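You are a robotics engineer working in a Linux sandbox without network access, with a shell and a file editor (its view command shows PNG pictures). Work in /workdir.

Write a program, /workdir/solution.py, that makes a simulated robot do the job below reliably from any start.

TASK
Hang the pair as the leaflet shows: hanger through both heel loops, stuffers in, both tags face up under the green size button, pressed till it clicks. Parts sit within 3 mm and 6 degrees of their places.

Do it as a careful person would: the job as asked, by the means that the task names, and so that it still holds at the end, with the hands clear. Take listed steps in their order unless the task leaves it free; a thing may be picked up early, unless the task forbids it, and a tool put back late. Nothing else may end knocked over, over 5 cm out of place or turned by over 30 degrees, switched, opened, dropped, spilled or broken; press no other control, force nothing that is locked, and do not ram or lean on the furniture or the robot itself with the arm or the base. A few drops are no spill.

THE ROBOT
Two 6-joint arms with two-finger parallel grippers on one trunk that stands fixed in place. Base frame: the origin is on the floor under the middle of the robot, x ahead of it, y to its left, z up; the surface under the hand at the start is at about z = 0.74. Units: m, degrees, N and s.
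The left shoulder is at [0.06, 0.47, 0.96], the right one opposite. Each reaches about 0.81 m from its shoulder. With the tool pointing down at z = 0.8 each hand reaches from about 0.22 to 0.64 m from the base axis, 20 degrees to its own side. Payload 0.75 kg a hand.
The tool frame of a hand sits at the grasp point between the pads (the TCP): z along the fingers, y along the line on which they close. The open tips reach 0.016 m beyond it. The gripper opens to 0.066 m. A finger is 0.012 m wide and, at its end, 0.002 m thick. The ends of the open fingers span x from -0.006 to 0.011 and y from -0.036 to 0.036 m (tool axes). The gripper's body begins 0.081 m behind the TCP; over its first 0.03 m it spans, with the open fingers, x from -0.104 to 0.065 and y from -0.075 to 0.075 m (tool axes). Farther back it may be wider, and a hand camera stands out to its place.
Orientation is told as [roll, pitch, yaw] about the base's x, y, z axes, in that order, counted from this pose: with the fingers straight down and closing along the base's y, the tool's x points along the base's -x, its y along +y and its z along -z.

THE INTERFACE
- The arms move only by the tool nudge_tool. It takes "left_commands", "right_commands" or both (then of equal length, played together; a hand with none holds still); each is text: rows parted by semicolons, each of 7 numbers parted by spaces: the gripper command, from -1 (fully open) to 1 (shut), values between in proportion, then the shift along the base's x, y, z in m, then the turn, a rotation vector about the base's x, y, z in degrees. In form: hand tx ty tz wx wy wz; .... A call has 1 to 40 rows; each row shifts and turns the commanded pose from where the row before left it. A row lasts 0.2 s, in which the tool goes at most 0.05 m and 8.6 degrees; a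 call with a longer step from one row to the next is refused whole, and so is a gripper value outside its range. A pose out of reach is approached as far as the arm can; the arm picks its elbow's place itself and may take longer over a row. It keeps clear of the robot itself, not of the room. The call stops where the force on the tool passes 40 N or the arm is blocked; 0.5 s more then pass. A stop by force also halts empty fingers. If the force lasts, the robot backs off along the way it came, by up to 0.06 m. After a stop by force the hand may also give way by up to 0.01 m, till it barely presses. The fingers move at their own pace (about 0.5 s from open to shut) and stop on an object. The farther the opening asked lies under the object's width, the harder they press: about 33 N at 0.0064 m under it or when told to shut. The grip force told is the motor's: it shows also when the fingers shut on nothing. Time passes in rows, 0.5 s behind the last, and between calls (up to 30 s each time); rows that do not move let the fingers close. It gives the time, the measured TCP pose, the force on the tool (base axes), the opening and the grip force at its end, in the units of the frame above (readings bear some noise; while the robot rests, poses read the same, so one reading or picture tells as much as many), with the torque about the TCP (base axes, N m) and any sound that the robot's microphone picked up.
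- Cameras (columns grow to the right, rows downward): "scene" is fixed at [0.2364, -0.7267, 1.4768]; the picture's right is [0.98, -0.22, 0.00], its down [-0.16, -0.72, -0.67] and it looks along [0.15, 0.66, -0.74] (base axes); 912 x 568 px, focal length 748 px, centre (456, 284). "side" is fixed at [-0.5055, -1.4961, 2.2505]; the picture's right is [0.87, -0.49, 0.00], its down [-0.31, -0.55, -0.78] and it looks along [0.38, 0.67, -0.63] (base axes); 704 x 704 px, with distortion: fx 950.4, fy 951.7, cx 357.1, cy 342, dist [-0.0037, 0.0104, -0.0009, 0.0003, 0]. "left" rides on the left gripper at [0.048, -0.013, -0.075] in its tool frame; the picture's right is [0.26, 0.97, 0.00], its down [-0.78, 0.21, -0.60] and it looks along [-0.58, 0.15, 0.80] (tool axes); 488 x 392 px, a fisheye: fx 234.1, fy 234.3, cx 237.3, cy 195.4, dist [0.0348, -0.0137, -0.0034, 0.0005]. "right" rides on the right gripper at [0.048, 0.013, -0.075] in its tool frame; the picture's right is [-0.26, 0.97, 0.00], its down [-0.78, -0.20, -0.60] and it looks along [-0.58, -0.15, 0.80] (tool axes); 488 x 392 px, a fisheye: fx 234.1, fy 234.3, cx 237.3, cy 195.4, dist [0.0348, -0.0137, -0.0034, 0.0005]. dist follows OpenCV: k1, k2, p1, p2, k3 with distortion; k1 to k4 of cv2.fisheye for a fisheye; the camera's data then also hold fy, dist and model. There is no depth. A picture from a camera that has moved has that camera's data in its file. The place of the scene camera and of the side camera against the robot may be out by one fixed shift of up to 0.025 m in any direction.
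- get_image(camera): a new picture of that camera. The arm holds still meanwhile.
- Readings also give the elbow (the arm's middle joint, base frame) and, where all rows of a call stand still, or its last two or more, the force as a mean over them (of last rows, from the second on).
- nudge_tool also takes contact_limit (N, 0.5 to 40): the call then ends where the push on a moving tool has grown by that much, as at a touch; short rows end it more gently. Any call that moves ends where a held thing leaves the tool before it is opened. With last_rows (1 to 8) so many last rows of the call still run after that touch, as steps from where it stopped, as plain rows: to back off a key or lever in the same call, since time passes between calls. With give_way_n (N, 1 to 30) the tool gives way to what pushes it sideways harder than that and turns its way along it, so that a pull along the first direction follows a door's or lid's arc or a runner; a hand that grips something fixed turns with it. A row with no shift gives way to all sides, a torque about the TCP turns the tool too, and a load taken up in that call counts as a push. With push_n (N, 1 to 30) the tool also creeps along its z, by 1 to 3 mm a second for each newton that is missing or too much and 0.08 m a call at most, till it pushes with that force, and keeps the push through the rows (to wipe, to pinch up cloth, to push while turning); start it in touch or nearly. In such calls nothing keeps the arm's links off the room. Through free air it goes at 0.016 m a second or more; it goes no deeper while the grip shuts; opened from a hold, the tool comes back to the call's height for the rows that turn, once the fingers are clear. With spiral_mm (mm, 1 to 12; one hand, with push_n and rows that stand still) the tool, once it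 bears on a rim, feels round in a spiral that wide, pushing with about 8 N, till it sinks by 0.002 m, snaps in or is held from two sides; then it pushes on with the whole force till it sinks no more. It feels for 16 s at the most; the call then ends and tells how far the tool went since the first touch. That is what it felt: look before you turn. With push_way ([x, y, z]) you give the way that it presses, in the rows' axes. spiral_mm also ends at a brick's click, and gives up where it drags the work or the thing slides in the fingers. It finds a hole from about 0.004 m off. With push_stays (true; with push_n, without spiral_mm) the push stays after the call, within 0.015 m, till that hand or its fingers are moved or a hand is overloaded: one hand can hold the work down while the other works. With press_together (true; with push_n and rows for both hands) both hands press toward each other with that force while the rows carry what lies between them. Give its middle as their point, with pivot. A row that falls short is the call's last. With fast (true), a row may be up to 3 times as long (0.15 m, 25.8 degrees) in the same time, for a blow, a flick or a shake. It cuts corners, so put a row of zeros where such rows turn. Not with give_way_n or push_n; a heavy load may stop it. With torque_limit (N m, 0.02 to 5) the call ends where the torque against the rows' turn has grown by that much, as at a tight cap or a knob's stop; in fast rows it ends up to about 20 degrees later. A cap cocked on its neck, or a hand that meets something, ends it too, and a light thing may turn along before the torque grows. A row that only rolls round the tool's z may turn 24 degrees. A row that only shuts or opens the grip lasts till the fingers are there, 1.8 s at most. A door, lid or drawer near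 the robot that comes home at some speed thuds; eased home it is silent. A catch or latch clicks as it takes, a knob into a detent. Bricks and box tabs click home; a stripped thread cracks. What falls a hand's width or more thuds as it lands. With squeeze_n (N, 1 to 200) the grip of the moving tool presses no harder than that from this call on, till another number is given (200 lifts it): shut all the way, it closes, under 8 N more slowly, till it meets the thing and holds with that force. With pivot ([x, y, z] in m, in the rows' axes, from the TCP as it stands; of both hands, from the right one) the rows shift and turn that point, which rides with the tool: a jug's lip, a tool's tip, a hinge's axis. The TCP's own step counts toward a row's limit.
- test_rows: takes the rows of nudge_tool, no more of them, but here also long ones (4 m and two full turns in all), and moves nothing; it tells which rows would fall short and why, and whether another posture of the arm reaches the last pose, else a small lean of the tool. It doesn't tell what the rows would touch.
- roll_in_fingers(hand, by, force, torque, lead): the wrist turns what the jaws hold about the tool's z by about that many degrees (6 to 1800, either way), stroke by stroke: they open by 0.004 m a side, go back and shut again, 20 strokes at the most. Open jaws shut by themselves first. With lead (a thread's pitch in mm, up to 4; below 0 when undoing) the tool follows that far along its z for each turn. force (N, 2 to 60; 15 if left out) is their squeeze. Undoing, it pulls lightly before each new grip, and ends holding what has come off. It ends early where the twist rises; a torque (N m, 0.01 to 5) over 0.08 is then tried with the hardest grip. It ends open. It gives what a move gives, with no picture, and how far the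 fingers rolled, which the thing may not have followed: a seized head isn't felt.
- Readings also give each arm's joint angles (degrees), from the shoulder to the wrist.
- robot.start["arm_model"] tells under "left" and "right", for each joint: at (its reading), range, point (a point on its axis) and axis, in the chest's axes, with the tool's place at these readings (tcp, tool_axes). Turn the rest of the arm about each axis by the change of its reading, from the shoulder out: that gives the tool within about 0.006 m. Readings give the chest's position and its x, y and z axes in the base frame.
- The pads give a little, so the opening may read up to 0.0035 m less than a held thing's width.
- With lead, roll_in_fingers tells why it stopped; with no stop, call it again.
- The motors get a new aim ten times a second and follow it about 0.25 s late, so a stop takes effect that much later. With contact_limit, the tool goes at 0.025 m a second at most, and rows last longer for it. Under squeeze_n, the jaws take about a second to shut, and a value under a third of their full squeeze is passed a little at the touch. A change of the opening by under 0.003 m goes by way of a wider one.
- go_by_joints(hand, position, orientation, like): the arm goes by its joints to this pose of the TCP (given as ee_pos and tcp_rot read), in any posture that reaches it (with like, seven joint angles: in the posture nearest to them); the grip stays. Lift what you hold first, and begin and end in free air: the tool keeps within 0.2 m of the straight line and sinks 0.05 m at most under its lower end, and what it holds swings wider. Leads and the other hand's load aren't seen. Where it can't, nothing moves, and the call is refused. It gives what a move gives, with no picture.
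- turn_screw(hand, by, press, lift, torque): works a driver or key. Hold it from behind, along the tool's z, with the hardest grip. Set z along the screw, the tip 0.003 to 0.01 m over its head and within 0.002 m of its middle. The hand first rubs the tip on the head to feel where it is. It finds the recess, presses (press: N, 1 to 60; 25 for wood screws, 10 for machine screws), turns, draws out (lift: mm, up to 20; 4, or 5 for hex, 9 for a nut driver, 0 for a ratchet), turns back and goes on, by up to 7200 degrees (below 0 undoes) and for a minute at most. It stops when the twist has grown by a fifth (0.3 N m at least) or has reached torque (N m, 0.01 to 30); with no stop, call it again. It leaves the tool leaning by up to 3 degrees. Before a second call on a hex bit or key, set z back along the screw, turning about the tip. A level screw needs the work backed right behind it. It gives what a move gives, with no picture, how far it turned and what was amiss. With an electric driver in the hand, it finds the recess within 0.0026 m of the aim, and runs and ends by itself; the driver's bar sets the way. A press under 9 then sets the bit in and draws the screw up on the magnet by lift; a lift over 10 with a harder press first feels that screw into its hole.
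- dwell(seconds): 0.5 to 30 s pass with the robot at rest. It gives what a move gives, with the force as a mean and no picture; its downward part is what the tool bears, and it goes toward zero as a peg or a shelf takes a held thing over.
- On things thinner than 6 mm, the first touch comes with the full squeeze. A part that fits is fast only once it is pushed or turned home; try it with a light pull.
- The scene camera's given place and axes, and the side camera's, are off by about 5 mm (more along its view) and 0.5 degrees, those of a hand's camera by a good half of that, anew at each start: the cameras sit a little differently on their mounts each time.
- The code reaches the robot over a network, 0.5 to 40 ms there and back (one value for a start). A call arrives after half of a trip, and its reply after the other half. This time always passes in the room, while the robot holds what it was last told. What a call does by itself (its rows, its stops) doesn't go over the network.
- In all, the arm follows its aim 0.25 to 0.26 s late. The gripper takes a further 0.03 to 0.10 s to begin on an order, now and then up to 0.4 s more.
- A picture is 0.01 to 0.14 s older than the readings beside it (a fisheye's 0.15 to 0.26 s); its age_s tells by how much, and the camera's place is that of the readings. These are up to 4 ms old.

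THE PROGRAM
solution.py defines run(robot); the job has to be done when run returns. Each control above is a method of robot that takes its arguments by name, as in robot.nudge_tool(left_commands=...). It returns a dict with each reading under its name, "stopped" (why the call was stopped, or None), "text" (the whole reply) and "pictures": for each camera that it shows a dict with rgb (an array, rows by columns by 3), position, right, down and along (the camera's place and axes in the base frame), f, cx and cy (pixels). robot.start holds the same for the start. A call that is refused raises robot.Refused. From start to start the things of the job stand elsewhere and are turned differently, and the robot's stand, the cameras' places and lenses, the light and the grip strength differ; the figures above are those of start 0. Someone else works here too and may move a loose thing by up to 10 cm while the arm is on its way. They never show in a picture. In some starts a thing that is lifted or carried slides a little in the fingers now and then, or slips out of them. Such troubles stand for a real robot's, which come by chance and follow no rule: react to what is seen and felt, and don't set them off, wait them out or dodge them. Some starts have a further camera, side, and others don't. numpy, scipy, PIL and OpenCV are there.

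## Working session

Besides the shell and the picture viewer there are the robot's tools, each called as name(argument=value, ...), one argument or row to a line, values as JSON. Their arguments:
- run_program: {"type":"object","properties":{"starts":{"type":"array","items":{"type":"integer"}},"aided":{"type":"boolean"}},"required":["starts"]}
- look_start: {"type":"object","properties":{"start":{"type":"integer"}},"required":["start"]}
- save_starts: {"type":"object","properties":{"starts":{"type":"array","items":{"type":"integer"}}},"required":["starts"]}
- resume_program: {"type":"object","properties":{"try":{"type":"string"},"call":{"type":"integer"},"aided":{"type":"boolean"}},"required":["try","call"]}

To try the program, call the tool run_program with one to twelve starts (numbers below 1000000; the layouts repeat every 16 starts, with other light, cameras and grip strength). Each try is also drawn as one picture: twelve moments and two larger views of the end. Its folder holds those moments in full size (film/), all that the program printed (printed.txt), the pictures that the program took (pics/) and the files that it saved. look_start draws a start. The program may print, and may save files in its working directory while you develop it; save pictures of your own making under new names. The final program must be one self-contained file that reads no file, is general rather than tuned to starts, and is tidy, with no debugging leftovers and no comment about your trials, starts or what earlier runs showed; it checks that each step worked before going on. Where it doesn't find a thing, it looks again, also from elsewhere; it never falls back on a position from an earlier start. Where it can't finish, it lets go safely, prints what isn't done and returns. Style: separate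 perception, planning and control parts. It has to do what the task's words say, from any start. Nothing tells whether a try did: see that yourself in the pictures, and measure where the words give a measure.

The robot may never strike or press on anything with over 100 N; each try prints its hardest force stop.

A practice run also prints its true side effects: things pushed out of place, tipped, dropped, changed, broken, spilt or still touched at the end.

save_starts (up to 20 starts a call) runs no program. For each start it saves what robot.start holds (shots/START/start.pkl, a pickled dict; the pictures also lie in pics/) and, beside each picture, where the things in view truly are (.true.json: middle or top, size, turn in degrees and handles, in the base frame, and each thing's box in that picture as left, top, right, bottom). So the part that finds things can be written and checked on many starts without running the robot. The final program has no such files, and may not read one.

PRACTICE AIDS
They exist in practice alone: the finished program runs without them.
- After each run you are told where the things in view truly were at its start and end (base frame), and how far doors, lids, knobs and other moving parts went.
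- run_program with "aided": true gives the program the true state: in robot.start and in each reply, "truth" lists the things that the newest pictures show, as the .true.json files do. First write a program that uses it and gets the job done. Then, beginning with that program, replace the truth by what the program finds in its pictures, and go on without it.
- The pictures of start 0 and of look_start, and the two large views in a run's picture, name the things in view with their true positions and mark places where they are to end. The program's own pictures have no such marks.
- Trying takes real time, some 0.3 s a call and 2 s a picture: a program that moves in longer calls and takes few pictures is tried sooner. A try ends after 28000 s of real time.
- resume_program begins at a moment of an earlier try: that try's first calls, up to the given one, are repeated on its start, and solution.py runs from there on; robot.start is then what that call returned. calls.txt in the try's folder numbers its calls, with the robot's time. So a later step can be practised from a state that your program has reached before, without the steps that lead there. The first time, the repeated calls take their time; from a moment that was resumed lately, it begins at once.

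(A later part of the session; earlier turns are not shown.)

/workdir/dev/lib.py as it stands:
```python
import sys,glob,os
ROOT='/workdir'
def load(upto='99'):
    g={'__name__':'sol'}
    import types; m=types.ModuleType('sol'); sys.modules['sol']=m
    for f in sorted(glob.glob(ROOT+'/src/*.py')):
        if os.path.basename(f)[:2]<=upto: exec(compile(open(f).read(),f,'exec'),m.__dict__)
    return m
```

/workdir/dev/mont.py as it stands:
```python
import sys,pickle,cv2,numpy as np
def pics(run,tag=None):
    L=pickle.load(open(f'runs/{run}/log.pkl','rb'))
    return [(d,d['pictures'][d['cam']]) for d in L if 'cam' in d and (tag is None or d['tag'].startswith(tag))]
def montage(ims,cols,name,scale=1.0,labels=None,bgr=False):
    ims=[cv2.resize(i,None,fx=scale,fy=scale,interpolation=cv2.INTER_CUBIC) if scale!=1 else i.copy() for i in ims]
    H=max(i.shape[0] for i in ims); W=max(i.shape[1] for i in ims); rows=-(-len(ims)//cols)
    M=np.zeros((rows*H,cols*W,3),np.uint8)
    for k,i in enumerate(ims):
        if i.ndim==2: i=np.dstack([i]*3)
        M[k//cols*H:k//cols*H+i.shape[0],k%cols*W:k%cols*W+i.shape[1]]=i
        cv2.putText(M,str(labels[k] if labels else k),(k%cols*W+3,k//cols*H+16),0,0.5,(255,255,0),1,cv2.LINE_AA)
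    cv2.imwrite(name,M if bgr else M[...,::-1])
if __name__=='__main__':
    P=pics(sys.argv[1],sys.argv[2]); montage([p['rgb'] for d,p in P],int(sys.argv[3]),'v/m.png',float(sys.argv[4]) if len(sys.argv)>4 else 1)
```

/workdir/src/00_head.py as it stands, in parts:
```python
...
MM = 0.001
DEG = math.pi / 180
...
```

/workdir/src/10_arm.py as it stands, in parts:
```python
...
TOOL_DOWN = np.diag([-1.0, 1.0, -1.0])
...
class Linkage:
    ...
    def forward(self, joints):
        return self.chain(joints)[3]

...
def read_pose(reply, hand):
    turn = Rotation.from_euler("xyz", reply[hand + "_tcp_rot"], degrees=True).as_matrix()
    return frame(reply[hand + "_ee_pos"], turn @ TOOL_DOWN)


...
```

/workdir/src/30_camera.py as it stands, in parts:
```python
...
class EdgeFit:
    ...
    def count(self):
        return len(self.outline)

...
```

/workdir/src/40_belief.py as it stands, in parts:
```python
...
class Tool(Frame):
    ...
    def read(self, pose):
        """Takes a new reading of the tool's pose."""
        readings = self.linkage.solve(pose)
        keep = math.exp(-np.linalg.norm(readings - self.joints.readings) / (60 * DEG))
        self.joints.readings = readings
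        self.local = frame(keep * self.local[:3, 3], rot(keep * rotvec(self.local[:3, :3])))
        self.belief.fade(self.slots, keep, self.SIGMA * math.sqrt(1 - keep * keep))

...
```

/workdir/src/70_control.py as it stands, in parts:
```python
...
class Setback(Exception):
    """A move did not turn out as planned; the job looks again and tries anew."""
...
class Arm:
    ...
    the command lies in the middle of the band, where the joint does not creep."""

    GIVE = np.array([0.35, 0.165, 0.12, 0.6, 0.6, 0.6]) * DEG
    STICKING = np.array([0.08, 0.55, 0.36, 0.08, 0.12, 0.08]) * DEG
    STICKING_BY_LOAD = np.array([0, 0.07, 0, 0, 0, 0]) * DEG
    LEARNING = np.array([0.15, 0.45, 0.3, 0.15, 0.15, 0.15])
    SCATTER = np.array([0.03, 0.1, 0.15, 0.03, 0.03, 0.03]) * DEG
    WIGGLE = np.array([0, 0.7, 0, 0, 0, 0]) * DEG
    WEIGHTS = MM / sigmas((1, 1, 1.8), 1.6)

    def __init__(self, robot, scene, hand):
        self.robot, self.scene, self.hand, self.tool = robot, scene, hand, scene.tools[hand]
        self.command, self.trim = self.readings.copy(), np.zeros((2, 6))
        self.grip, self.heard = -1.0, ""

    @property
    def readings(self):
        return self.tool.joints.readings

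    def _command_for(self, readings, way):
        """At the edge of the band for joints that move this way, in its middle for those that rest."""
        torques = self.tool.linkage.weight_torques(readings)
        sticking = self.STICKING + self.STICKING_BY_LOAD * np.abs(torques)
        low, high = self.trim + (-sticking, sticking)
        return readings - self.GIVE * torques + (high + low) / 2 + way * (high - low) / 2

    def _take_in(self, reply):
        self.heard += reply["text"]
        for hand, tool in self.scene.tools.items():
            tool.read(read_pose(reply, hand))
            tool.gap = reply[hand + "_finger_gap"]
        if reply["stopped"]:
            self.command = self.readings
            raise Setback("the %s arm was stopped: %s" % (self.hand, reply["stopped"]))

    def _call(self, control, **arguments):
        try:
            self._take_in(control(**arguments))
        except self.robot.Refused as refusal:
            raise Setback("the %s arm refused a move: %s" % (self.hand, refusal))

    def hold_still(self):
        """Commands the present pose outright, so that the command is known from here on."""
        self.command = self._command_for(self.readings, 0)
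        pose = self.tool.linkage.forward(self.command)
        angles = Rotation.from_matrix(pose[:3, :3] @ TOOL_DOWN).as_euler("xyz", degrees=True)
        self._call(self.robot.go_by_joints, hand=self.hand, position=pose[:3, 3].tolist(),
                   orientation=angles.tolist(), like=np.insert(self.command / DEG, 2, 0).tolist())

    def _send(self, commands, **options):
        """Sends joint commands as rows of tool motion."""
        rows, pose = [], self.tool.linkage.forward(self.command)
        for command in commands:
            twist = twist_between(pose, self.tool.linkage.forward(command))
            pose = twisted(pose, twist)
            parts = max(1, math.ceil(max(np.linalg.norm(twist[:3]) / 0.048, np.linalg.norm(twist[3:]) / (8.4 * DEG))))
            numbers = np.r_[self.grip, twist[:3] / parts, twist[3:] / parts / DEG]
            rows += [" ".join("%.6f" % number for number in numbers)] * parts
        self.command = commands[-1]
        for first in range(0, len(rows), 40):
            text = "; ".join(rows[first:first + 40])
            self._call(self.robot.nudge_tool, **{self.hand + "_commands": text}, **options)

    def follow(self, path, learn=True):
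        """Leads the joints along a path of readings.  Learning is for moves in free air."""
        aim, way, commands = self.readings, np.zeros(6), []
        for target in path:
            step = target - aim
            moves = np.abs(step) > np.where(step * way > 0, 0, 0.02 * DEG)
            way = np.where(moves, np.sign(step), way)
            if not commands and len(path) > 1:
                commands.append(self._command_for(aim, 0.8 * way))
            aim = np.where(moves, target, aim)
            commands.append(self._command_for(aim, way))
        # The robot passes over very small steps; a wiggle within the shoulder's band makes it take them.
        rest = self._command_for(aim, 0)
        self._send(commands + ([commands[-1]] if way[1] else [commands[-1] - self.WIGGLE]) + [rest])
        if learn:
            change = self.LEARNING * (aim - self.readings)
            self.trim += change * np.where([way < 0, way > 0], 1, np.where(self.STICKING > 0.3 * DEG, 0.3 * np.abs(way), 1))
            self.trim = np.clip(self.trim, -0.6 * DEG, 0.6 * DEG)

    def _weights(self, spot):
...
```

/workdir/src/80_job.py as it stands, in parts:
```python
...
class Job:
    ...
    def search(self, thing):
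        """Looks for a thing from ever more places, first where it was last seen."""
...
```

```bash
cd /workdir; cat dev/debug.py dev/cmp.py dev/build.py dev/t7.py; cat /tmp/t7.txt | cut -c1-220
```

```text
# ---------------- development hooks (not part of the final file) ----------------
import pickle as _pk, time as _tm, traceback as _tb, sys as _sys
np.set_printoptions(suppress=True, linewidth=200, precision=2)
_LOG = open('log.txt', 'w') if __name__ != 'sol' else None
_ST = {'clock': 0.0, 'pic': 0, 'call': 0, 'truth': None}
_KINDS = {k.name: k for k in [v for v in list(globals().values()) if isinstance(v, Kind)] + OTHER_BUTTONS}
def _log(*a):
    print('%6.1f' % _ST['clock'], *a, file=_LOG, flush=True)
class _Proxy:
    def __init__(s, r): s.r = r; s.start = r.start; s.Refused = r.Refused
    def nudge_tool(s, **k):
        rep = s.r.nudge_tool(**k); _ST['clock'] = rep['clock']; _ST['call'] += 1; _ST['last'] = rep
        extra = [l[:160] for l in rep['text'].split('\n') if l and not l.startswith(('left', 'right', 'clock', 'chest', 'taken'))]
        if extra or rep['stopped']: _log('   TEXT', rep['stopped'], extra)
        return rep
    def go_by_joints(s, **k):
        _ST['call'] += 1; return s.r.go_by_joints(**k)
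    def get_image(s, **k):
        rep = s.r.get_image(**k); _ST['pic'] += 1; _ST['call'] += 1; _ST['data'] = rep['pictures'][k['camera']]; _ST['truth'] = rep.get('truth'); return rep
def _state(sc):
    fr = sc.belief.frames
    return dict(cov=np.float32(sc.belief.covariance) if False else sc.belief.covariance.copy(), frames=[dict(local=f.local, parent=fr.index(f.parent) if f.parent is not None else None,
        **{k: getattr(f, k) for k in ('readings', 'offsets', 'gap', 'found', 'leftness', 'finger_fits', 'told_mount') if hasattr(f, k)}, kind=f.kind.name if hasattr(f, 'kind') else None) for f in fr],
        bare=np.packbits(sc.table.bare), strange=np.packbits(sc.table.strange), cams=list(sc.cameras))
def _wrap(cls, name):
    def deco(fn):
        old = getattr(cls, name)
        setattr(cls, name, lambda s, *a, **k: fn(old, s, *a, **k))
    return deco
_CEN = {'light blue trainer': 82.3, 'studded hanger': -25.7, 'kraft tag': -19.9, 'barcode tag': -19.9}
if _LOG:
    os.makedirs('st', exist_ok=True)
    @_wrap(Job, 'look')
    def _(old, s, camera, *watched):
        before = _state(s.scene); t0 = _tm.process_time(); out = old(s, camera, *watched); d = dict(_ST['data'])
        d['rgb'] = cv2.imencode('.png', d['rgb'])[1]
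        _pk.dump(dict(before=before, after=_state(s.scene), camera=camera, data=d, truth=_ST['truth'], watched=[s.scene.things.index(t) for t in watched]), open('st/%03d.pkl' % _ST['pic'], 'wb'))
        _log('  pic', _ST['pic'], 'call', _ST['call'], camera, '%.1fs' % (_tm.process_time() - t0), ' '.join('%s%s:%.2f/%d/%.0f%s' % ('*' * (t in watched), t.name[:3], x.fit.merit, x.fit.count, x.fit.surprise, '' if x.good else '!!' if x.refuted else '!') for t, x in out.items() if x.fit.count or t in watched))
        for t in watched:
            if t.held:
                g = s.__dict__.get('_grasp'); e = twist_between(inverse(g.pose), t.local); tip = FINGERTIP - t.local[:3, 3]
                _log('     in hand', (e[:3] + np.cross(e[3:], tip)) / MM, e[3:] / DEG, 'gap %.1f' % (t.parent.gap / MM))
        return out
    @_wrap(Arm, 'follow')
    def _(old, s, path, learn=True):
        q0 = s.readings
        try: old(s, path, learn)
        finally:
            e = twist_between(s.tool.pose_at(path[-1]), s.tool.pose); m = twist_between(s.tool.pose_at(q0), s.tool.pose_at(path[-1]))
            _log('    mv', s.hand[0], 'n%d %.1fmm' % (len(path), np.linalg.norm(m[:3]) / MM), 'err', np.round(e[:3] / MM, 1), np.round(e[3:] / DEG, 1), 'dq', np.clip((path[-1] - q0) / DEG, -9, 9), 'qe', (s.readings - path[-1]) / DEG, 'trim', s.trim[:, 1:3].ravel() / DEG, 'el %.0f' % (s.readings[2] / DEG), 'F', _ST['last'][s.hand + '_contact_force'])
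    @_wrap(Arm, 'push_down')
    def _(old, s, f):
        p = s.tool.pose; old(s, f); e = twist_between(p, s.tool.pose); _log('    push', f, e[:3] / MM, e[3:] / DEG, _ST['last'][s.hand + '_contact_force'])
    @_wrap(Arm, 'shut')
    def _(old, s, f):
        old(s, f); _log('  shut', f, 'gap %.1f' % (s.tool.gap / MM), _ST['last'][s.hand + '_gripper_force'])
    @_wrap(Job, 'steer')
    def _(old, s, arm, aim, *a):
        try: old(s, arm, aim, *a)
        finally: e = twist_between(aim(), arm.tool.pose); _log('   steered', e[:3] / MM, e[3:] / DEG)
    @_wrap(Job, 'carry_out')
    def _(old, s, c, step):
        T = c.grasp.pose; s._grasp = c.grasp
        msg = 'CARRY %s %s %s tip %s lean %.0f%s roll %.0f cost %.1f from %s %.0f to %s %.0f call %d' % (c.thing.name, c.tool.hand, 'final' if c.final else 'aside', np.round(apply(T, FINGERTIP) / MM), math.degrees(math.acos(min(1, -T[2, 2]))), 'c' if T[2, 0] < -1e-3 else 'b', math.degrees(math.asin(T[2, 1])), c.cost, np.round(c.thing.pose[:3, 3] / MM), yaw_of(c.thing.pose) / DEG, np.round(c.goal.pose[:3, 3] / MM), yaw_of(c.goal.pose) / DEG, _ST['call'])
        _log(msg)
        old(s, c, step)
        m = c.goal.miss(c.thing); _log('PLACED', c.thing.name, '%.1f mm %.1f %.1f deg' % (m[0] / MM, m[1] / DEG, m[2] / DEG), (inverse(c.goal.pose) @ c.thing.pose)[:3, 3] / MM)
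    @_wrap(Scene, 'discover')
    def _(old, s, thing, cams):
        r = old(s, thing, cams); _log('  discover', thing.name, cams, r, np.round(thing.pose[:3, 3] / MM), '%.0f' % (yaw_of(thing.pose) / DEG), 'tilt %.0f' % (tilt_of(thing.pose) / DEG)); return r
    @_wrap(Job, 'bring')
    def _(old, s, arm, thing, goal, check):
        try: old(s, arm, thing, goal, check)
        except Setback as e: _log('  BRINGFAIL', e); raise
        m = goal.miss(thing); _log('  brought', thing.name, '%.1f mm %.1f %.1f deg' % (m[0] / MM, m[1] / DEG, m[2] / DEG), (inverse(goal.pose) @ thing.pose)[:3, 3] / MM, 'el %.0f' % (arm.readings[2] / DEG))
    @_wrap(Job, 'advance')
    def _(old, s, step):
        try: old(s, step)
        except Setback as e: _log('SETBACK', step.kind.name, ':', e); raise
    @_wrap(Job, 'unload')
    def _(old, s, arm, thing, step):
        _log('UNLOAD', thing.name)
        try: old(s, arm, thing, step)
        except Setback as e: _log('UNLOADFAIL', e); raise
    @_wrap(Scene, 'refind_load')
    def _(old, s, tool):
        r = old(s, tool); _log('  REFIND', r); return r
    _run = run
    def run(robot):
        try: _run(_Proxy(robot))
        except Exception: _log('EXC', _tb.format_exc()); print(_tb.format_exc()[-300:])
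        _log('END cpu %.0f pics %d calls %d' % (_tm.process_time(), _ST['pic'], _ST['call']))
from tl import *
def restore(run,i,when='after'):
    d=pickle.load(open(f'/workdir/runs/{run}/st/{i:03d}.pkl','rb')); st=d[when]
    n=int(run.split('start')[1].split('_')[0])
    base=shot(n%16); base=dict(base); P=dict(base['pictures'])
    if 'side' in st['cams'] and 'side' not in P: P['side']=P['scene']
    base['pictures']={c:P[c] for c in ['left','right']+[c for c in st['cams'] if c not in HANDS]}
    sc=Scene(base); K={k.name:k for k in [v for v in S.__dict__.values() if isinstance(v,Kind)]+OTHER_BUTTONS}
    fr=sc.belief.frames
    for f,x in zip(fr,st['frames']):
        for k,v in x.items():
            if k=='parent': f.parent=None if v is None else fr[v]
            elif k=='kind':
                if v: f.kind=K[v]
            else: setattr(f,k,v)
    sc.belief.covariance=st['cov'].copy()
    for k in ('bare','strange'):
        a=getattr(sc.table,k); setattr(sc.table,k,np.unpackbits(st[k])[:a.size].reshape(a.shape).astype(bool))
    data=dict(d['data']); data['rgb']=cv2.imdecode(data['rgb'],1); pic=Picture(data); sc.pictures[d['camera']]=pic
    return sc,d,pic
def overlay(sc,cam,scale=2,things=None):
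    pic=sc.pictures[cam]; im=cv2.resize(pic.rgb,None,fx=scale,fy=scale,interpolation=cv2.INTER_CUBIC)
    for t in things or sc.things:
        if not t.found: continue
        v=sc.view(cam,[t]); P=inverse(sc.cameras[cam].pose)@t.pose
        try: o=v.outline(t.kind.mesh,P)
        except Exception as e: continue
        if not len(o): continue
        o.scan(4); r,wt=o.matches(P,1.3)
        for p,w in zip((o.pixels+.5)*scale-.5,wt): cv2.circle(im,(int(p[0]*16),int(p[1]*16)),16,(255,255,0) if w>0.3 else (255,0,0),-1,cv2.LINE_AA,4)
    return im
if __name__=='__main__':
    run=sys.argv[1]
    if sys.argv[2]=='v':
        ims=[]
        for i in sys.argv[3:]:
            raw=i.endswith('r'); sc,d,pic=restore(run,int(i.rstrip('r')))
            s=2 if d['camera'] in HANDS else 1.07 if d['camera']=='scene' else 1.1
            im=cv2.resize(pic.rgb,None,fx=s,fy=s,interpolation=cv2.INTER_CUBIC) if raw else overlay(sc,d['camera'],s)
            c=np.zeros((784,976,3),np.uint8); c[:im.shape[0],:im.shape[1]]=im[:784,:976]; cv2.putText(c,i,(5,25),0,.9,(255,255,255),2); ims.append(c)
        if len(ims)>1 and len(ims)%2: ims.append(0*ims[0])
        im=ims[0] if len(ims)==1 else np.vstack([np.hstack(ims[k:k+2]) for k in range(0,len(ims),2)])
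        cv2.imwrite('/workdir/v/o.png',im[...,::-1]); sys.exit()
    for i in sys.argv[2:]:
        sc,d,pic=restore(run,int(i)); T=d['truth']
        if isinstance(T,dict): T=T['things']
        print('pic',i,d['camera'],'jig',np.round(sc.one(JIG).pose[:3,3]/MM,1),'%.1f'%(yaw_of(sc.one(JIG).pose)/DEG))
        for t in sc.things:
            c=[x for x in T or [] if x['name']==NAME.get(t.name)]
            if not c: continue
            m=apply(t.pose,[CEN.get(NAME[t.name],0)*MM,0,0]); x=min(c,key=lambda x:np.linalg.norm(np.array(x['centre'][:2])-m[:2]))
            if np.linalg.norm(np.array(x['centre'][:2])-m[:2])<.12: print('  %-12s est'%t.name,np.round(m/MM,1),'%.1f'%(yaw_of(t.pose)/DEG),'true',np.round(np.array(x['centre'][:2])/MM),x['foot_top_z'][0],x['yaw']+90)
import glob,sys
s=''.join(open(f).read() for f in sorted(glob.glob('/workdir/src/*.py')))
if 'final' not in sys.argv: s+=open('/workdir/dev/debug.py').read()
open('/workdir/solution.py','w').write(s); compile(s,'solution.py','exec'); print(len(s.split('\n')),'lines')
from t8 import *
def desc(c):
    kind=c.thing.kind; T=c.grasp.pose; lean=math.degrees(math.acos(-T[2,2])); tip=apply(T,FINGERTIP)/MM
    return '%s%s %s%s %.0f%s r%.0f e%.0f/%.0f c%.1f'%('' if c.final else '~',c.thing.name[:3],c.tool.hand[0],' x%.0fz%.0f'%(tip[0],tip[2]) if kind in SHOES else '',lean,'c' if T[2,0]<-1e-3 else 'b',math.degrees(math.asin(T[2,1])),c.tool.readings_for(c.thing.pose@T)[2]/DEG,c.tool.readings_for(c.goal.pose@T)[2]/DEG,c.cost)
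if __name__=='__main__':
  for n in map(int,sys.argv[1:]):
    sc=prep(n); t0=time.process_time(); steps=leaflet_steps(); P=Planner(sc,steps); out='%d'%n
    for b in OTHER_BUTTONS:
        r=Obstacles(P.zones(steps)).room(apply(sc.one(b).pose,b.hull))
        if r<.02: out+=' !!%s %.0f'%(b.name,r/MM)
    for st in steps:
        for k in range(6):
            c=P.next_carry(st)
            if c is None: out+=' | NONE '+st.kind.name; th=P.candidates(st)[0]; g=st.goal(sc); th.reset(g.local,sigmas(1,1),g.base); st.thing=th; break
            out+=' | '+desc(c); c.thing.reset(c.goal.local,sigmas(1,1),c.goal.base)
            if c.final: st.thing=c.thing; break
    print(out,'%.1fs'%(time.process_time()-t0),flush=True)
0 | han l 20c r0 e144/75 c2.3 | ~rig r x48z48 40c r-5 e58/87 c6.8 | lef r x56z48 16b r-5 e122/69 c3.4 | ~stu r 0b r0 e102/107 c0.8 | rig r x64z48 5b r0 e80/78 c0.4 | stu r 15b r0 e119/64 c1.8 | stu r 5b r0 e131/81 c0.7 |
1 | han l 20b r0 e133/66 c3.0 | lef r x56z48 18b r-10 e134/65 c6.7 | rig r x64z48 10b r0 e104/72 c0.8 | stu r 25b r0 e130/63 c2.9 | stu r 15b r0 e66/80 c1.5 | kra l 15b r0 e114/72 c3.1 | bar l 25c r0 e74/57 c7.9 | gre l 
2 | han l 45c r0 e127/45 c9.1 | ~lef r x64z48 20c r0 e60/82 c36.9 | lef r x52z55 33c r15 e79/50 c34.9 | rig r x56z48 25b r0 e98/57 c3.6 | stu r 40c r0 e113/47 c7.3 | ~stu l 20c r0 e82/67 c5.2 | stu r 35c r0 e73/68 c3.6 |
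3 | han r 25b r0 e62/119 c3.7 | ~rig r x64z48 15c r0 e98/107 c3.0 | lef r x64z48 15b r0 e129/79 c1.0 | rig r x64z48 0b r0 e117/84 c0.3 | stu r 10b r0 e126/78 c0.7 | ~stu r 20b r0 e65/91 c3.6 | stu r 5b r0 e92/92 c0.6 | k
4 | ~han l 0b r0 e126/99 c5.6 | han l 40c r0 e109/63 c4.6 | ~rig r x64z48 16b r-5 e58/124 c3.5 | lef r x64z48 15b r0 e133/79 c1.0 | rig r x64z48 0b r0 e130/84 c0.5 | stu r 10b r0 e118/77 c0.6 | stu r 0b r0 e82/87 c0.5 | 
5 | han l 25c r0 e130/69 c2.6 | ~rig r x40z55 51c r10 e42/119 c29.2 | NONE left shoe | ~gre r 10b r0 e68/91 c3.4 | rig r x48z48 25b r-5 e117/47 c7.0 | ~stu r 5b r0 e78/95 c6.9 | stu l 40c r0 e59/59 c6.4 | stu r 40c r0 e1
6 | han l 30c r0 e143/75 c3.1 | ~stu r 10b r0 e75/79 c1.5 | lef r x64z48 15b r0 e153/76 c1.4 | rig r x64z48 0b r0 e122/86 c0.3 | stu r 10b r0 e79/75 c0.8 | stu r 21b r-8 e96/108 c4.7 | kra l 6c r4 e118/52 c5.7 | bar l 25
7 | han l 5c r0 e144/76 c1.0 | ~lef r x64z48 0b r0 e81/107 c6.9 | lef l x48z48 25c r-5 e49/89 c6.7 | rig l x52z55 25b r5 e50/66 c10.0 | stu l 20c r0 e74/80 c1.3 | stu r 30b r0 e91/58 c3.9 | kra l 0b r0 e141/82 c2.4 | bar
8 | han l 15b r0 e139/72 c2.2 | lef r x56z48 21b r-5 e83/71 c3.8 | ~stu r 0b r0 e87/94 c0.7 | rig r x64z48 5b r0 e116/77 c0.8 | stu r 15b r0 e102/62 c1.9 | stu r 5b r0 e112/80 c0.5 | kra l 5b r0 e129/72 c2.8 | bar l 20b 
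9 | han l 25b r0 e129/68 c3.1 | ~rig r x64z48 20b r0 e68/83 c3.5 | lef r x40z55 27c r10 e93/58 c13.7 | rig r x64z48 16b r-5 e90/66 c1.9 | stu r 35b r0 e96/54 c5.0 | ~stu r 17b r8 e60/88 c6.2 | stu r 15b r0 e86/65 c1.6 | 
10 | han l 30b r0 e141/74 c3.2 | lef r x40z55 27c r10 e107/59 c12.9 | rig r x64z48 16b r-5 e69/66 c2.2 | stu r 35b r0 e140/56 c4.8 | stu r 20c r0 e119/68 c1.6 | kra l 25c r0 e129/72 c3.9 | bar l 25c r0 e86/46 c10.0 | gre
11 | han l 30b r0 e136/68 c3.6 | ~rig r x64z48 18c r10 e52/129 c6.8 | ~gre r 10b r0 e62/81 c2.9 | lef r x56z48 25c r0 e108/74 c2.7 | ~stu r 0b r0 e102/107 c0.8 | rig r x64z48 5b r0 e123/78 c0.5 | stu r 15b r0 e116/68 c1.
12 | ~han l 35c r0 e127/68 c5.9 | han r 25c r0 e71/112 c2.5 | ~stu r 20b r0 e70/82 c2.1 | lef r x64z48 15b r0 e123/79 c0.8 | rig r x48z48 5c r0 e126/88 c1.2 | stu r 10b r0 e115/78 c0.6 | stu r 0b r0 e85/83 c0.5 | ~kra l 
13 | han l 35b r0 e131/64 c4.3 | lef r x48z48 25c r-5 e48/57 c13.7 | rig r x64z48 15b r0 e129/74 c0.8 | stu r 25b r0 e124/64 c2.7 | ~stu r 20b r0 e85/84 c2.5 | stu r 10b r0 e81/73 c0.9 | kra l 35c r0 e125/66 c5.8 | ~bar 
14 | han r 35c r0 e62/114 c4.6 | ~stu r 30c r0 e59/113 c4.7 | ~gre r 5b r0 e53/111 c5.4 | lef r x64z48 20b r0 e105/71 c2.1 | rig r x64z48 10b r0 e79/79 c0.8 | stu r 15b r0 e117/69 c1.2 | stu r 5b r0 e130/78 c0.6 | kra r 
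15 | han l 35b r0 e134/71 c3.6 | ~lef r x64z48 5b r0 e117/115 c20.1 | lef r x40z55 29c r15 e130/55 c19.6 | rig r x64z48 16b r-5 e62/54 c4.3 | stu r 40c r0 e118/48 c7.1 | stu r 25b r0 e103/65 c2.5 | kra l 30c r0 e129/65 c
```

View /workdir/v/leaf_small.png

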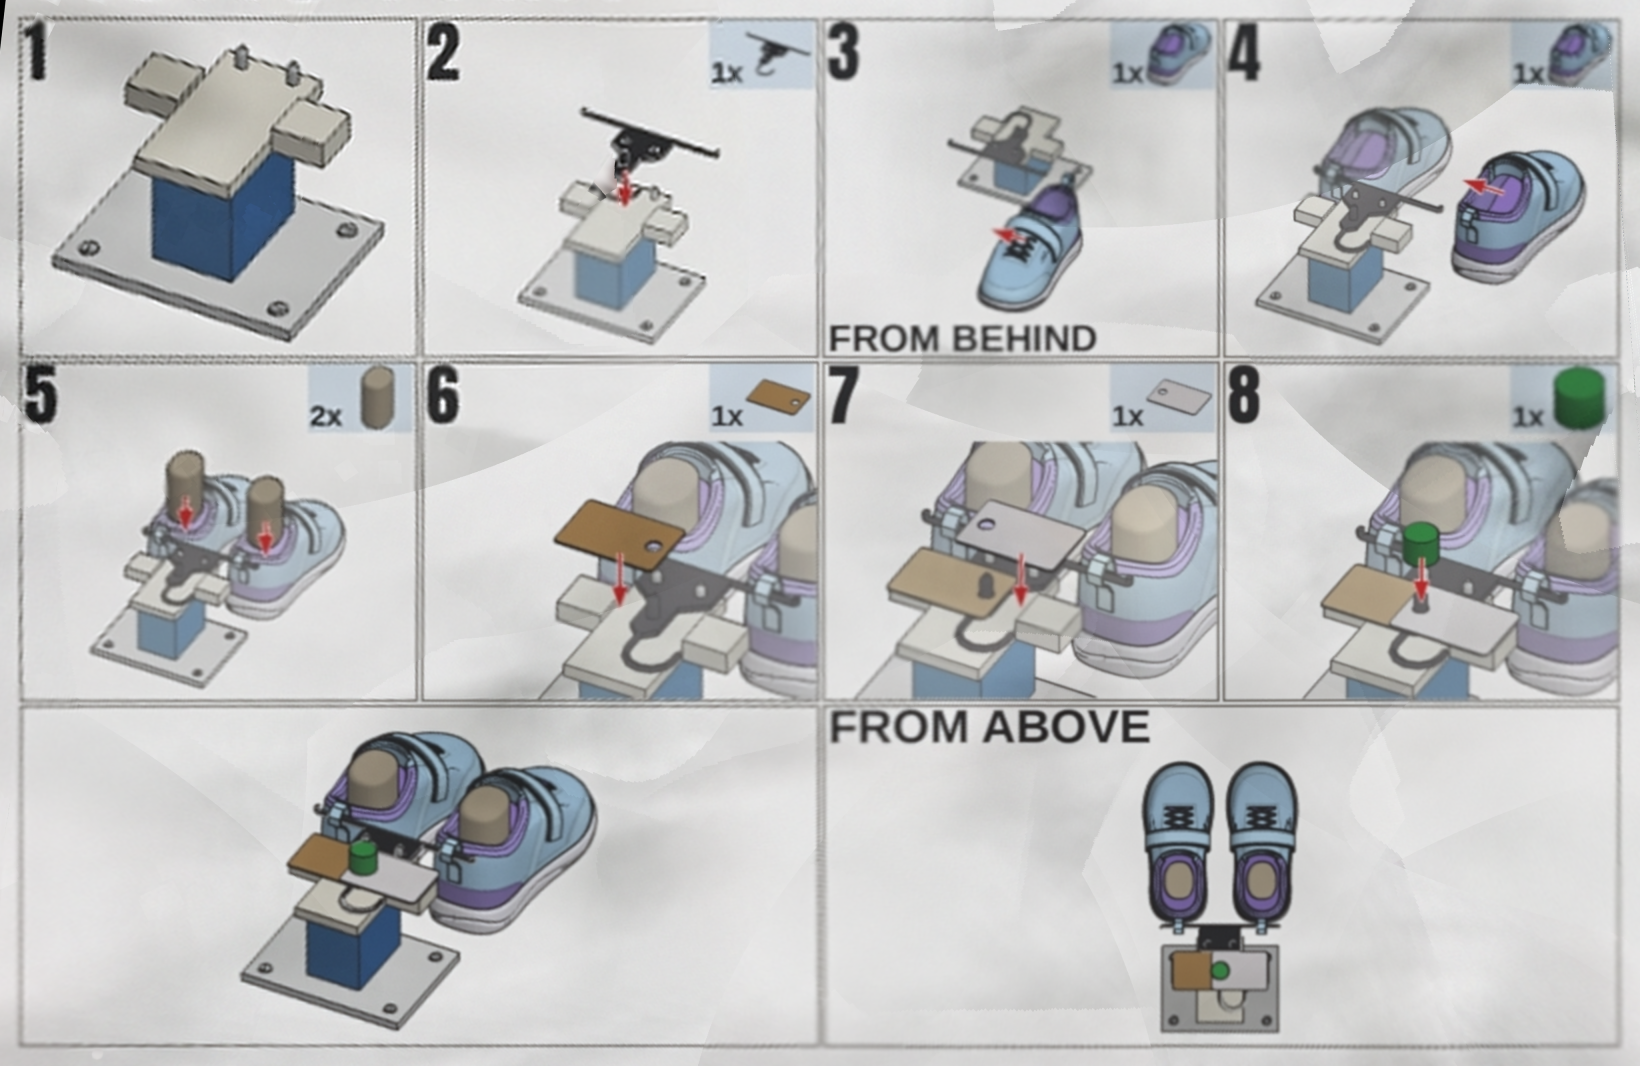

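```bash
cd /workdir; cat dev/tl.py dev/t8.py; ls runs shots | head -80; cat /tmp/t7.txt | cut -c200-520
```

```text
import sys,time,pickle,json,glob; sys.path.insert(0,'/workdir/dev')
import lib
S=lib.load('98'); globals().update({k:v for k,v in S.__dict__.items() if not k.startswith('__')})
from mont import pics,montage
np.set_printoptions(suppress=True,linewidth=200,precision=2)
def shot(n): return pickle.load(open(f'/workdir/shots/{n}/start.pkl','rb'))
def truth(n):
    T={}
    for f in glob.glob(f'/workdir/shots/{n}/pics/*.true.json'):
        for t in json.load(open(f))['things']: T[t['name'],tuple(t['centre'])]=t
    return list(T.values())
CEN={'light blue trainer':82.3,'studded hanger':-25.7,'kraft tag':-19.9,'barcode tag':-19.9}
NAME={'left shoe':'light blue trainer','right shoe':'light blue trainer','hanger':'studded hanger','kraft tag':'kraft tag','barcode tag':'barcode tag','stuffer':'pulp stuffer','rest':'tag rest','green button':'green size button','yellow button':'yellow size button','red button':'red size button'}
def tpose(t): return flat(*t['centre'][:2],t['foot_top_z'][0],(t['yaw']+90)*DEG)@flat(-CEN.get(t['name'],0)*MM,0)
def draw(scene,cam,pic,things=None,scale=1.5,crop=None):
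    im=cv2.resize(pic.rgb,None,fx=scale,fy=scale,interpolation=cv2.INTER_CUBIC)
    for t in things or scene.things:
        if not t.found: continue
        v=scene.view(cam,pic,[t]); P=inverse(scene.cameras[cam].pose)@t.pose
        try: o=v.outline(t.kind.mesh,P)
        except Exception as e: print('draw',t.name,e); continue
        if not len(o): continue
        o.scan(4); r,wt=o.matches(P,1.3)
        for p,w in zip((o.pixels+.5)*scale-.5,wt): cv2.circle(im,(int(p[0]*16),int(p[1]*16)),16,(255,255,0) if w>0.3 else (255,0,0),-1,cv2.LINE_AA,4)
    return im
def loadscene(n):
    sc=pickle.load(open(f'/tmp/scene{n}.pkl','rb')) if isinstance(n,int) else n
    K={k.name:k for k in [v for v in S.__dict__.values() if isinstance(v,Kind)]+OTHER_BUTTONS}
    for t in sc.things: t.kind=K[t.kind.name]
    return sc
from tl import *
import t5
def prep(n):
    sc=loadscene(n); T=truth(n)
    sh=[t for t in sc.things if t.kind in SHOES]
    for s in sh:
        t=min([t for t in T if t['name']==NAME[s.name]],key=lambda t:np.linalg.norm(tpose(t)[:3,3]-s.pose[:3,3])); k=t5.side_of(t,T)
        if k is not None: s.kind=LEFT_SHOE if k.name=='left shoe' else RIGHT_SHOE; o=sh[sh[0] is s]; o.kind=RIGHT_SHOE if s.kind is LEFT_SHOE else LEFT_SHOE
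    return sc
if __name__=='__main__':
  for n in map(int,sys.argv[1:]):
    sc=prep(n); J=sc.one(JIG); print(n,'jig',J.pose[:3,3]/MM)
    sc.one(HANGER).reset(place(0,0,70),sigmas(1,1),J)
    for kind,s in ((LEFT_SHOE,1),(RIGHT_SHOE,-1)):
        th=sc.one(kind); g=Goal(J,place(18,43*s,0),np.array([0,.028*s,0]))
        ob=obstacles_without(sc,[th]); gob=obstacles_without(sc,[t for t in sc.things if t.parent is None and t.kind not in (JIG,REST)])
        print('  ',kind.name,th.pose[:2,3]/MM,'%.0f'%(yaw_of(th.pose)/DEG))
        G=GRASPS[kind]; P=np.array([x.pose for x in G])
        for h,tool in sc.tools.items():
            r1=np.isfinite(reach_cost(tool,th.pose@P)); c1=np.isfinite(standing_cost(tool,kind,[th.pose],ob))
            r2=np.all([np.isfinite(reach_cost(tool,p@P)) for p in g.track()],0); c2=np.isfinite(standing_cost(tool,kind,g.track(),gob))
            print('     ',h,'pick reach',r1.sum(),'clear',c1.sum(),'goal reach',r2.sum(),'clear',c2.sum(),'of',len(G), 'best goal cost %.1f'%(standing_cost(tool,kind,g.track(),gob)+[x.cost for x in G]).min())
        th.reset(g.local,sigmas(1,1),J)
runs:
002_start5
003_start0
004_start0
005_start0
006_start1
006_start4
006_start6
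007_start0
008_start1
008_start8
009_start1
010_start1
010_start8
011_start1
011_start8
012_start1
013_start1
014_start1
014_start8
015_start1
015_start8
016_start0
016_start1
016_start8
017_start1
017_start3
017_start7

shots:
0
1
10
11
12
13
14
15
2
3
4
5
6
7
8
9
 5b r0 e131/81 c0.7 | kra l 10c r0 e129/73 c3.0 | bar l 25c r0 e96/67 c6.7 | gre l 25b r0 e137/77 c1.9 54.4s
 e74/57 c7.9 | gre l 25b r0 e131/75 c1.7 19.9s
 35c r0 e73/68 c3.6 | kra l 40b r-4 e124/38 c14.0 | ~bar l 5c r0 e91/79 c9.3 | bar r 40b r0 e59/85 c8.0 | gre r 40c r0 e55/93 c6.1 25.6s
5b r0 e92/92 c0.6 | kra r 10c r0 e69/82 c3.0 | bar r 0b r0 e79/104 c3.5 | gre l 40c r0 e90/60 c5.1 40.7s
 0b r0 e82/87 c0.5 | kra l 20c r4 e107/45 c9.2 | bar r 25c r0 e63/119 c4.8 | gre r 10c r0 e129/91 c0.8 39.0s
6.4 | stu r 40c r0 e116/56 c5.3 | kra l 15b r0 e122/62 c3.9 | bar l 25c r0 e78/46 c9.9 | gre r 30c r0 e104/74 c2.1 34.0s
18/52 c5.7 | bar l 25c r0 e89/50 c9.0 | gre l 25c r0 e119/68 c2.0 18.9s
r0 e141/82 c2.4 | bar l 0b r0 e139/59 c4.7 | gre l 5b r0 e112/78 c0.5 25.3s
/72 c2.8 | bar l 20b r0 e101/66 c6.3 | gre l 15c r0 e114/71 c1.1 22.3s
15b r0 e86/65 c1.6 | kra l 20b r0 e115/69 c3.5 | bar l 25c r0 e67/47 c10.2 | gre r 10c r0 e96/73 c0.8 30.8s
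r0 e86/46 c10.0 | gre l 30b r0 e96/75 c2.1 16.9s
 r 15b r0 e116/68 c1.4 | stu r 5b r0 e80/81 c2.1 | kra l 25b r0 e120/69 c3.9 | ~bar l 5c r0 e89/88 c7.2 | bar r 35c r0 e65/117 c6.0 | gre r 0b r0 e86/86 c0.4 60.6s
e85/83 c0.5 | ~kra l 0b r0 e88/84 c6.5 | kra r 25c r0 e64/72 c6.1 | bar r 15b r0 e57/112 c4.9 | gre r 5c r0 e75/103 c0.5 19.3s
 e125/66 c5.8 | ~bar l 0b r0 e90/87 c6.1 | bar r 25c r0 e65/102 c4.9 | gre l 35b r0 e84/64 c3.3 27.3s
e130/78 c0.6 | kra r 6b r-4 e61/77 c4.1 | bar r 15c r0 e83/103 c3.4 | gre r 5c r0 e118/91 c0.4 26.4s
ra l 30c r0 e129/65 c6.3 | ~bar l 0b r0 e98/95 c10.8 | bar r 45c r0 e56/95 c9.4 | NONE green button 31.9s
```

View /workdir/start0/pics/000_scene.png

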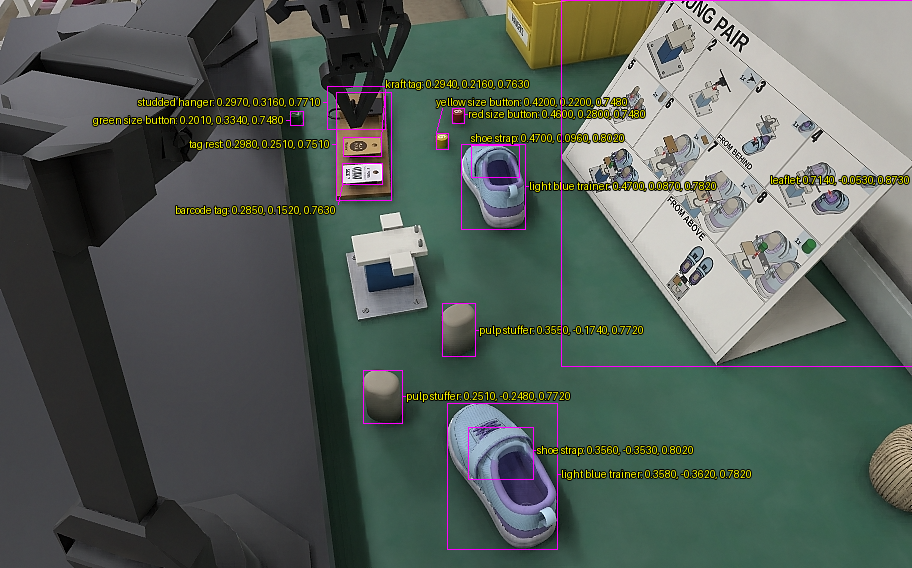

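```bash
cd /workdir; ls runs/017_start3; cat runs/017_start3/printed.txt | tail -5; grep -n -B7 -A5 "left the tool" runs/017_start3/log.txt | sed 's/ dq .* el / el /' | cut -c1-200 | head -70; grep -E "END" runs/017*/log.txt; grep -E "CARRY" runs/017_start3/log.txt | cut -c1-150
```

```text
calls.txt
film
film.png
log.txt
pics
printed.txt
solution.py
st
Not done: left shoe, stuffer, kraft tag, barcode tag, green button
96- 137.7   shut 25 gap 55.0 22.4
97- 137.7   pic 29 call 68 right 0.1s *lef:0.39/201/1 rig:0.48/185/0 stu:-0.27/4/0!
98- 137.7      in hand [-0.66  0.52  0.68] [0.29 0.13 0.31] gap 55.0
99- 139.6     mv r n3 25.0mm err [-0.3  0.1 -1.1] [0.2 0.1 0. ] el 128 F [0.0, 0.5, -6.2]
100- 139.6   pic 30 call 70 right 0.2s *lef:0.04/180/2!! rig:0.57/141/0 stu:0.28/22/0
101- 139.6      in hand [-0.66  0.53  0.69] [0.29 0.13 0.31] gap 47.8
102- 139.6   REFIND True
103: 142.3    TEXT stopped in row 5 (right hand): the held thing left the tool; the commanded pose is now the measured one ['stopped in row 5 (right hand): the held thing left the tool; the commanded 
104- 142.3     mv r n39 389.3mm err [-137.1 -360.1  -12.9] [   0.9   -1.2 -128.6] el 127 F [2.7, 0.6, 7.0]
105: 142.3   BRINGFAIL the right arm was stopped: stopped in row 5 (right hand): the held thing left the tool; the commanded pose is now the measured one
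106- 143.2   shut 25 gap 0.1 19.5
107- 143.2 SETBACK left shoe : the left shoe has slipped
108- 143.2 UNLOAD left shoe
109- 144.2   shut 25 gap 0.1 20.0
110- 148.0     mv r n5 40.0mm err [-1.1 -0.8 -1.3] [ 0.1 -0.1 -0.1] el 125 F [2.7, 1.4, -0.8]
--
366- 403.2   pic 105 call 255 right 0.2s *stu:0.55/107/3 rig:0.48/176/6 lef:0.40/260/2 han:0.58/127/2 jig:0.49/168/1 stu:0.50/46/0
367- 403.2      in hand [-1.28 -0.02  4.18] [-0.05  0.55  0.31] gap 29.8
368- 405.2     mv r n3 16.3mm err [ 1.  -0.3  0.8] [-0.  -0.1 -0.1] el 88 F [1.1, 1.7, -1.8]
369- 406.4     mv r n1 0.9mm err [ 0. -0. -0.] [-0.1 -0.  -0.1] el 88 F [0.2, -0.6, -1.7]
370- 406.4   pic 106 call 258 right 0.2s *stu:0.61/108/0 rig:0.48/163/3 lef:0.41/260/3 han:0.59/146/2 jig:0.47/185/1 stu:0.50/47/0
371- 406.4      in hand [-1.4  -0.07  4.4 ] [-0.11  0.47 -0.01] gap 29.8
372- 406.4    steered [ 0.52 -0.84  0.64] [0.12 0.31 0.35]
373: 409.4    TEXT stopped in row 11 (right hand): the held thing left the tool; the commanded pose is now the measured one ['stopped in row 11 (right hand): the held thing left the tool; the commande
374- 409.4     mv r n8 48.7mm err [ 0.1 -0.7  0.1] [ 0.1  0.1 -0.1] el 92 F [-2.9, -2.2, -0.6]
375- 409.4    steered [-0.04 -0.74  0.18] [ 0.08  0.04 -0.14]
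376: 409.4   BRINGFAIL the right arm was stopped: stopped in row 11 (right hand): the held thing left the tool; the commanded pose is now the measured one
377- 410.3   shut 12 gap 2.0 1.3
378- 410.3 SETBACK stuffer : the stuffer has slipped
379- 410.3 UNLOAD stuffer
380- 411.2   shut 12 gap 0.1 26.0
381- 414.3     mv r n5 40.0mm err [4.  2.2 9.6] [ 0.6 -1.   0.3] el 89 F [11.5, 8.8, 1.1]
runs/017_start1/log.txt: 368.5 END cpu 78 pics 96 calls 258
runs/017_start3/log.txt: 531.0 END cpu 157 pics 123 calls 295
runs/017_start7/log.txt:1165.7 END cpu 117 pics 206 calls 927
  21.5 CARRY hanger right final tip [-28.   0.   9.] lean 25b roll 0 cost 3.7 from [301. 134. 762.] 14 to [ 382. -149.  810.] -0 call 7
  62.7 CARRY right shoe right aside tip [64.  0. 48.] lean 20c roll 0 cost 3.6 from [ 430. -155.  740.] -80 to [ 330. -285.  740.] -20 call 32
 119.5 CARRY left shoe right final tip [64.  0. 48.] lean 15b roll 0 cost 0.9 from [ 366. -386.  740.] -129 to [ 400. -107.  740.] -0 call 60
 153.0 CARRY left shoe right final tip [64.  0. 48.] lean 15b roll 0 cost 0.9 from [ 374. -377.  740.] -129 to [ 400. -107.  740.] -0 call 79
 212.3 CARRY right shoe right final tip [64.  0. 48.] lean 0b roll 0 cost 0.3 from [ 330. -285.  740.] -20 to [ 399. -193.  740.] -0 call 124
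 261.0 CARRY stuffer right final tip [ 0.  0. 52.] lean 5b roll 0 cost 0.7 from [ 256. -247.  740.] 102 to [ 448. -110.  762.] -179 call 157
 307.2 CARRY stuffer right aside tip [ 0.  0. 52.] lean 20b roll 0 cost 3.2 from [ 625. -232.  740.] 99 to [ 540. -285.  740.] 160 call 192
 366.5 CARRY stuffer right final tip [ 0.  0. 52.] lean 5b roll 0 cost 0.5 from [ 542. -282.  740.] 160 to [ 446. -195.  763.] -180 call 235
 437.8 CARRY stuffer right aside tip [ 0.  0. 52.] lean 30b roll 0 cost 8.0 from [194.  78. 740.] 73 to [ 400. -285.  740.] 0 call 273
```

```bash
cd /workdir; python - <<'E'
import re
def sub(f,a,b,n=1):
    s=open(f).read(); assert s.count(a)>=1,(f,a); open(f,'w').write(s.replace(a,b) if n==0 else s.replace(a,b,n))
f='src/70_control.py'
sub(f,'''    def _take_in(self, reply):
        self.heard += reply["text"]
        for hand, tool in self.scene.tools.items():
            tool.read(read_pose(reply, hand))
            tool.gap = reply[hand + "_finger_gap"]
        if reply["stopped"]:
            self.command = self.readings
            raise Setback("the %s arm was stopped: %s" % (self.hand, reply["stopped"]))

    def _call(self, control, **arguments):
        try:
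            self._take_in(control(**arguments))
        except self.robot.Refused as refusal:
            raise Setback("the %s arm refused a move: %s" % (self.hand, refusal))

    def hold_still(self):
        """Commands the present pose outright, so that the command is known from here on."""
        self.command = self._command_for(self.readings, 0)
        pose = self.tool.linkage.forward(self.command)
        angles = Rotation.from_matrix(pose[:3, :3] @ TOOL_DOWN).as_euler("xyz", degrees=True)
        self._call(self.robot.go_by_joints, hand=self.hand, position=pose[:3, 3].tolist(),
                   orientation=angles.tolist(), like=np.insert(self.command / DEG, 2, 0).tolist())
''','''    def _call(self, control, **arguments):
        """Makes a call and takes in its readings.  Returns what went wrong, or None."""
        try:
            reply = control(**arguments)
        except self.robot.Refused as refusal:
            return str(refusal)
        self.heard += reply["text"]
        for hand, tool in self.scene.tools.items():
            tool.read(read_pose(reply, hand))
            tool.gap = reply[hand + "_finger_gap"]
        return reply["stopped"]

    def hold_still(self):
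        """Commands the present pose outright, as the robot changes its command at stops and limits."""
        command = self._command_for(self.readings, 0)
        pose = self.tool.linkage.forward(command)
        angles = Rotation.from_matrix(pose[:3, :3] @ TOOL_DOWN).as_euler("xyz", degrees=True)
        if not self._call(self.robot.go_by_joints, hand=self.hand, position=pose[:3, 3].tolist(),
                          orientation=angles.tolist(), like=np.insert(command / DEG, 2, 0).tolist()):
            self.command = command
''')
sub(f,'''            self._call(self.robot.nudge_tool, **{self.hand + "_commands": text}, **options)
''','''            trouble = self._call(self.robot.nudge_tool, **{self.hand + "_commands": text}, **options)
            if trouble:
                self.command = self.readings
                self.hold_still()
                raise Setback("the %s arm was stopped: %s" % (self.hand, trouble))
''')
sub(f,'''            change = self.LEARNING * (aim - self.readings)
            self.trim += change * np.where([way < 0, way > 0], 1, np.where(self.STICKING > 0.3 * DEG, 0.3 * np.abs(way), 1))
            self.trim = np.clip(self.trim, -0.6 * DEG, 0.6 * DEG)
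''','''            error = aim - self.readings
            share = np.where([way < 0, way > 0], 1, np.where(self.STICKING > 0.3 * DEG, 0.3 * np.abs(way), 1))
            self.trim += self.LEARNING * share * np.clip(error, -self.OUT_OF_STEP, self.OUT_OF_STEP)
            self.trim = np.clip(self.trim, -1.2 * DEG, 1.2 * DEG)
            if np.abs(error).max() > self.OUT_OF_STEP or len(path) > 12:
                self.hold_still()
''')
sub(f,'''    WEIGHTS = MM''','''    OUT_OF_STEP = 0.6 * DEG
    WEIGHTS = MM''')
E
cat dev/lib.py; grep -c . runs/017_start1/log.txt; python - <<'E'
import re,numpy as np,glob
# joint error distribution after moves in good runs
Q=[]
for f in ['/workdir/runs/017_start1/log.txt','/workdir/runs/017_start3/log.txt']:
    for l in open(f):
        m=re.search(r' mv . n(\d+) .* qe \[([^\]]*)\].* el (\d+)',l)
        if m: Q.append([int(m[1]),int(m[3])]+[float(x) for x in m[2].split()])
Q=np.array(Q); 
for a,b in((30,55),(55,70),(70,100),(100,170)):
    q=Q[(Q[:,1]>=a)&(Q[:,1]<b)&(Q[:,0]>1)]; print(a,b,len(q),np.round(np.percentile(np.abs(q[:,2:]),[50,90],axis=0),2).tolist() if len(q) else '')
E
```

```text
import sys,glob,os
ROOT='/workdir'
def load(upto='99'):
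    g={'__name__':'sol'}
    import types; m=types.ModuleType('sol'); sys.modules['sol']=m
    for f in sorted(glob.glob(ROOT+'/src/*.py')):
        if os.path.basename(f)[:2]<=upto: exec(compile(open(f).read(),f,'exec'),m.__dict__)
    return m
373
30 55 6 [[0.09, 0.22, 0.77, 0.19, 0.55, 0.26], [0.52, 0.82, 4.0, 0.98, 3.04, 0.86]]
55 70 33 [[0.06, 0.1, 0.15, 0.11, 0.13, 0.15], [0.15, 0.29, 0.44, 0.26, 0.3, 0.31]]
70 100 43 [[0.07, 0.16, 0.23, 0.11, 0.19, 0.12], [0.18, 0.45, 0.58, 0.35, 0.41, 0.4]]
100 170 50 [[0.09, 0.12, 0.16, 0.11, 0.18, 0.16], [0.26, 0.26, 0.45, 0.32, 0.48, 0.54]]
```

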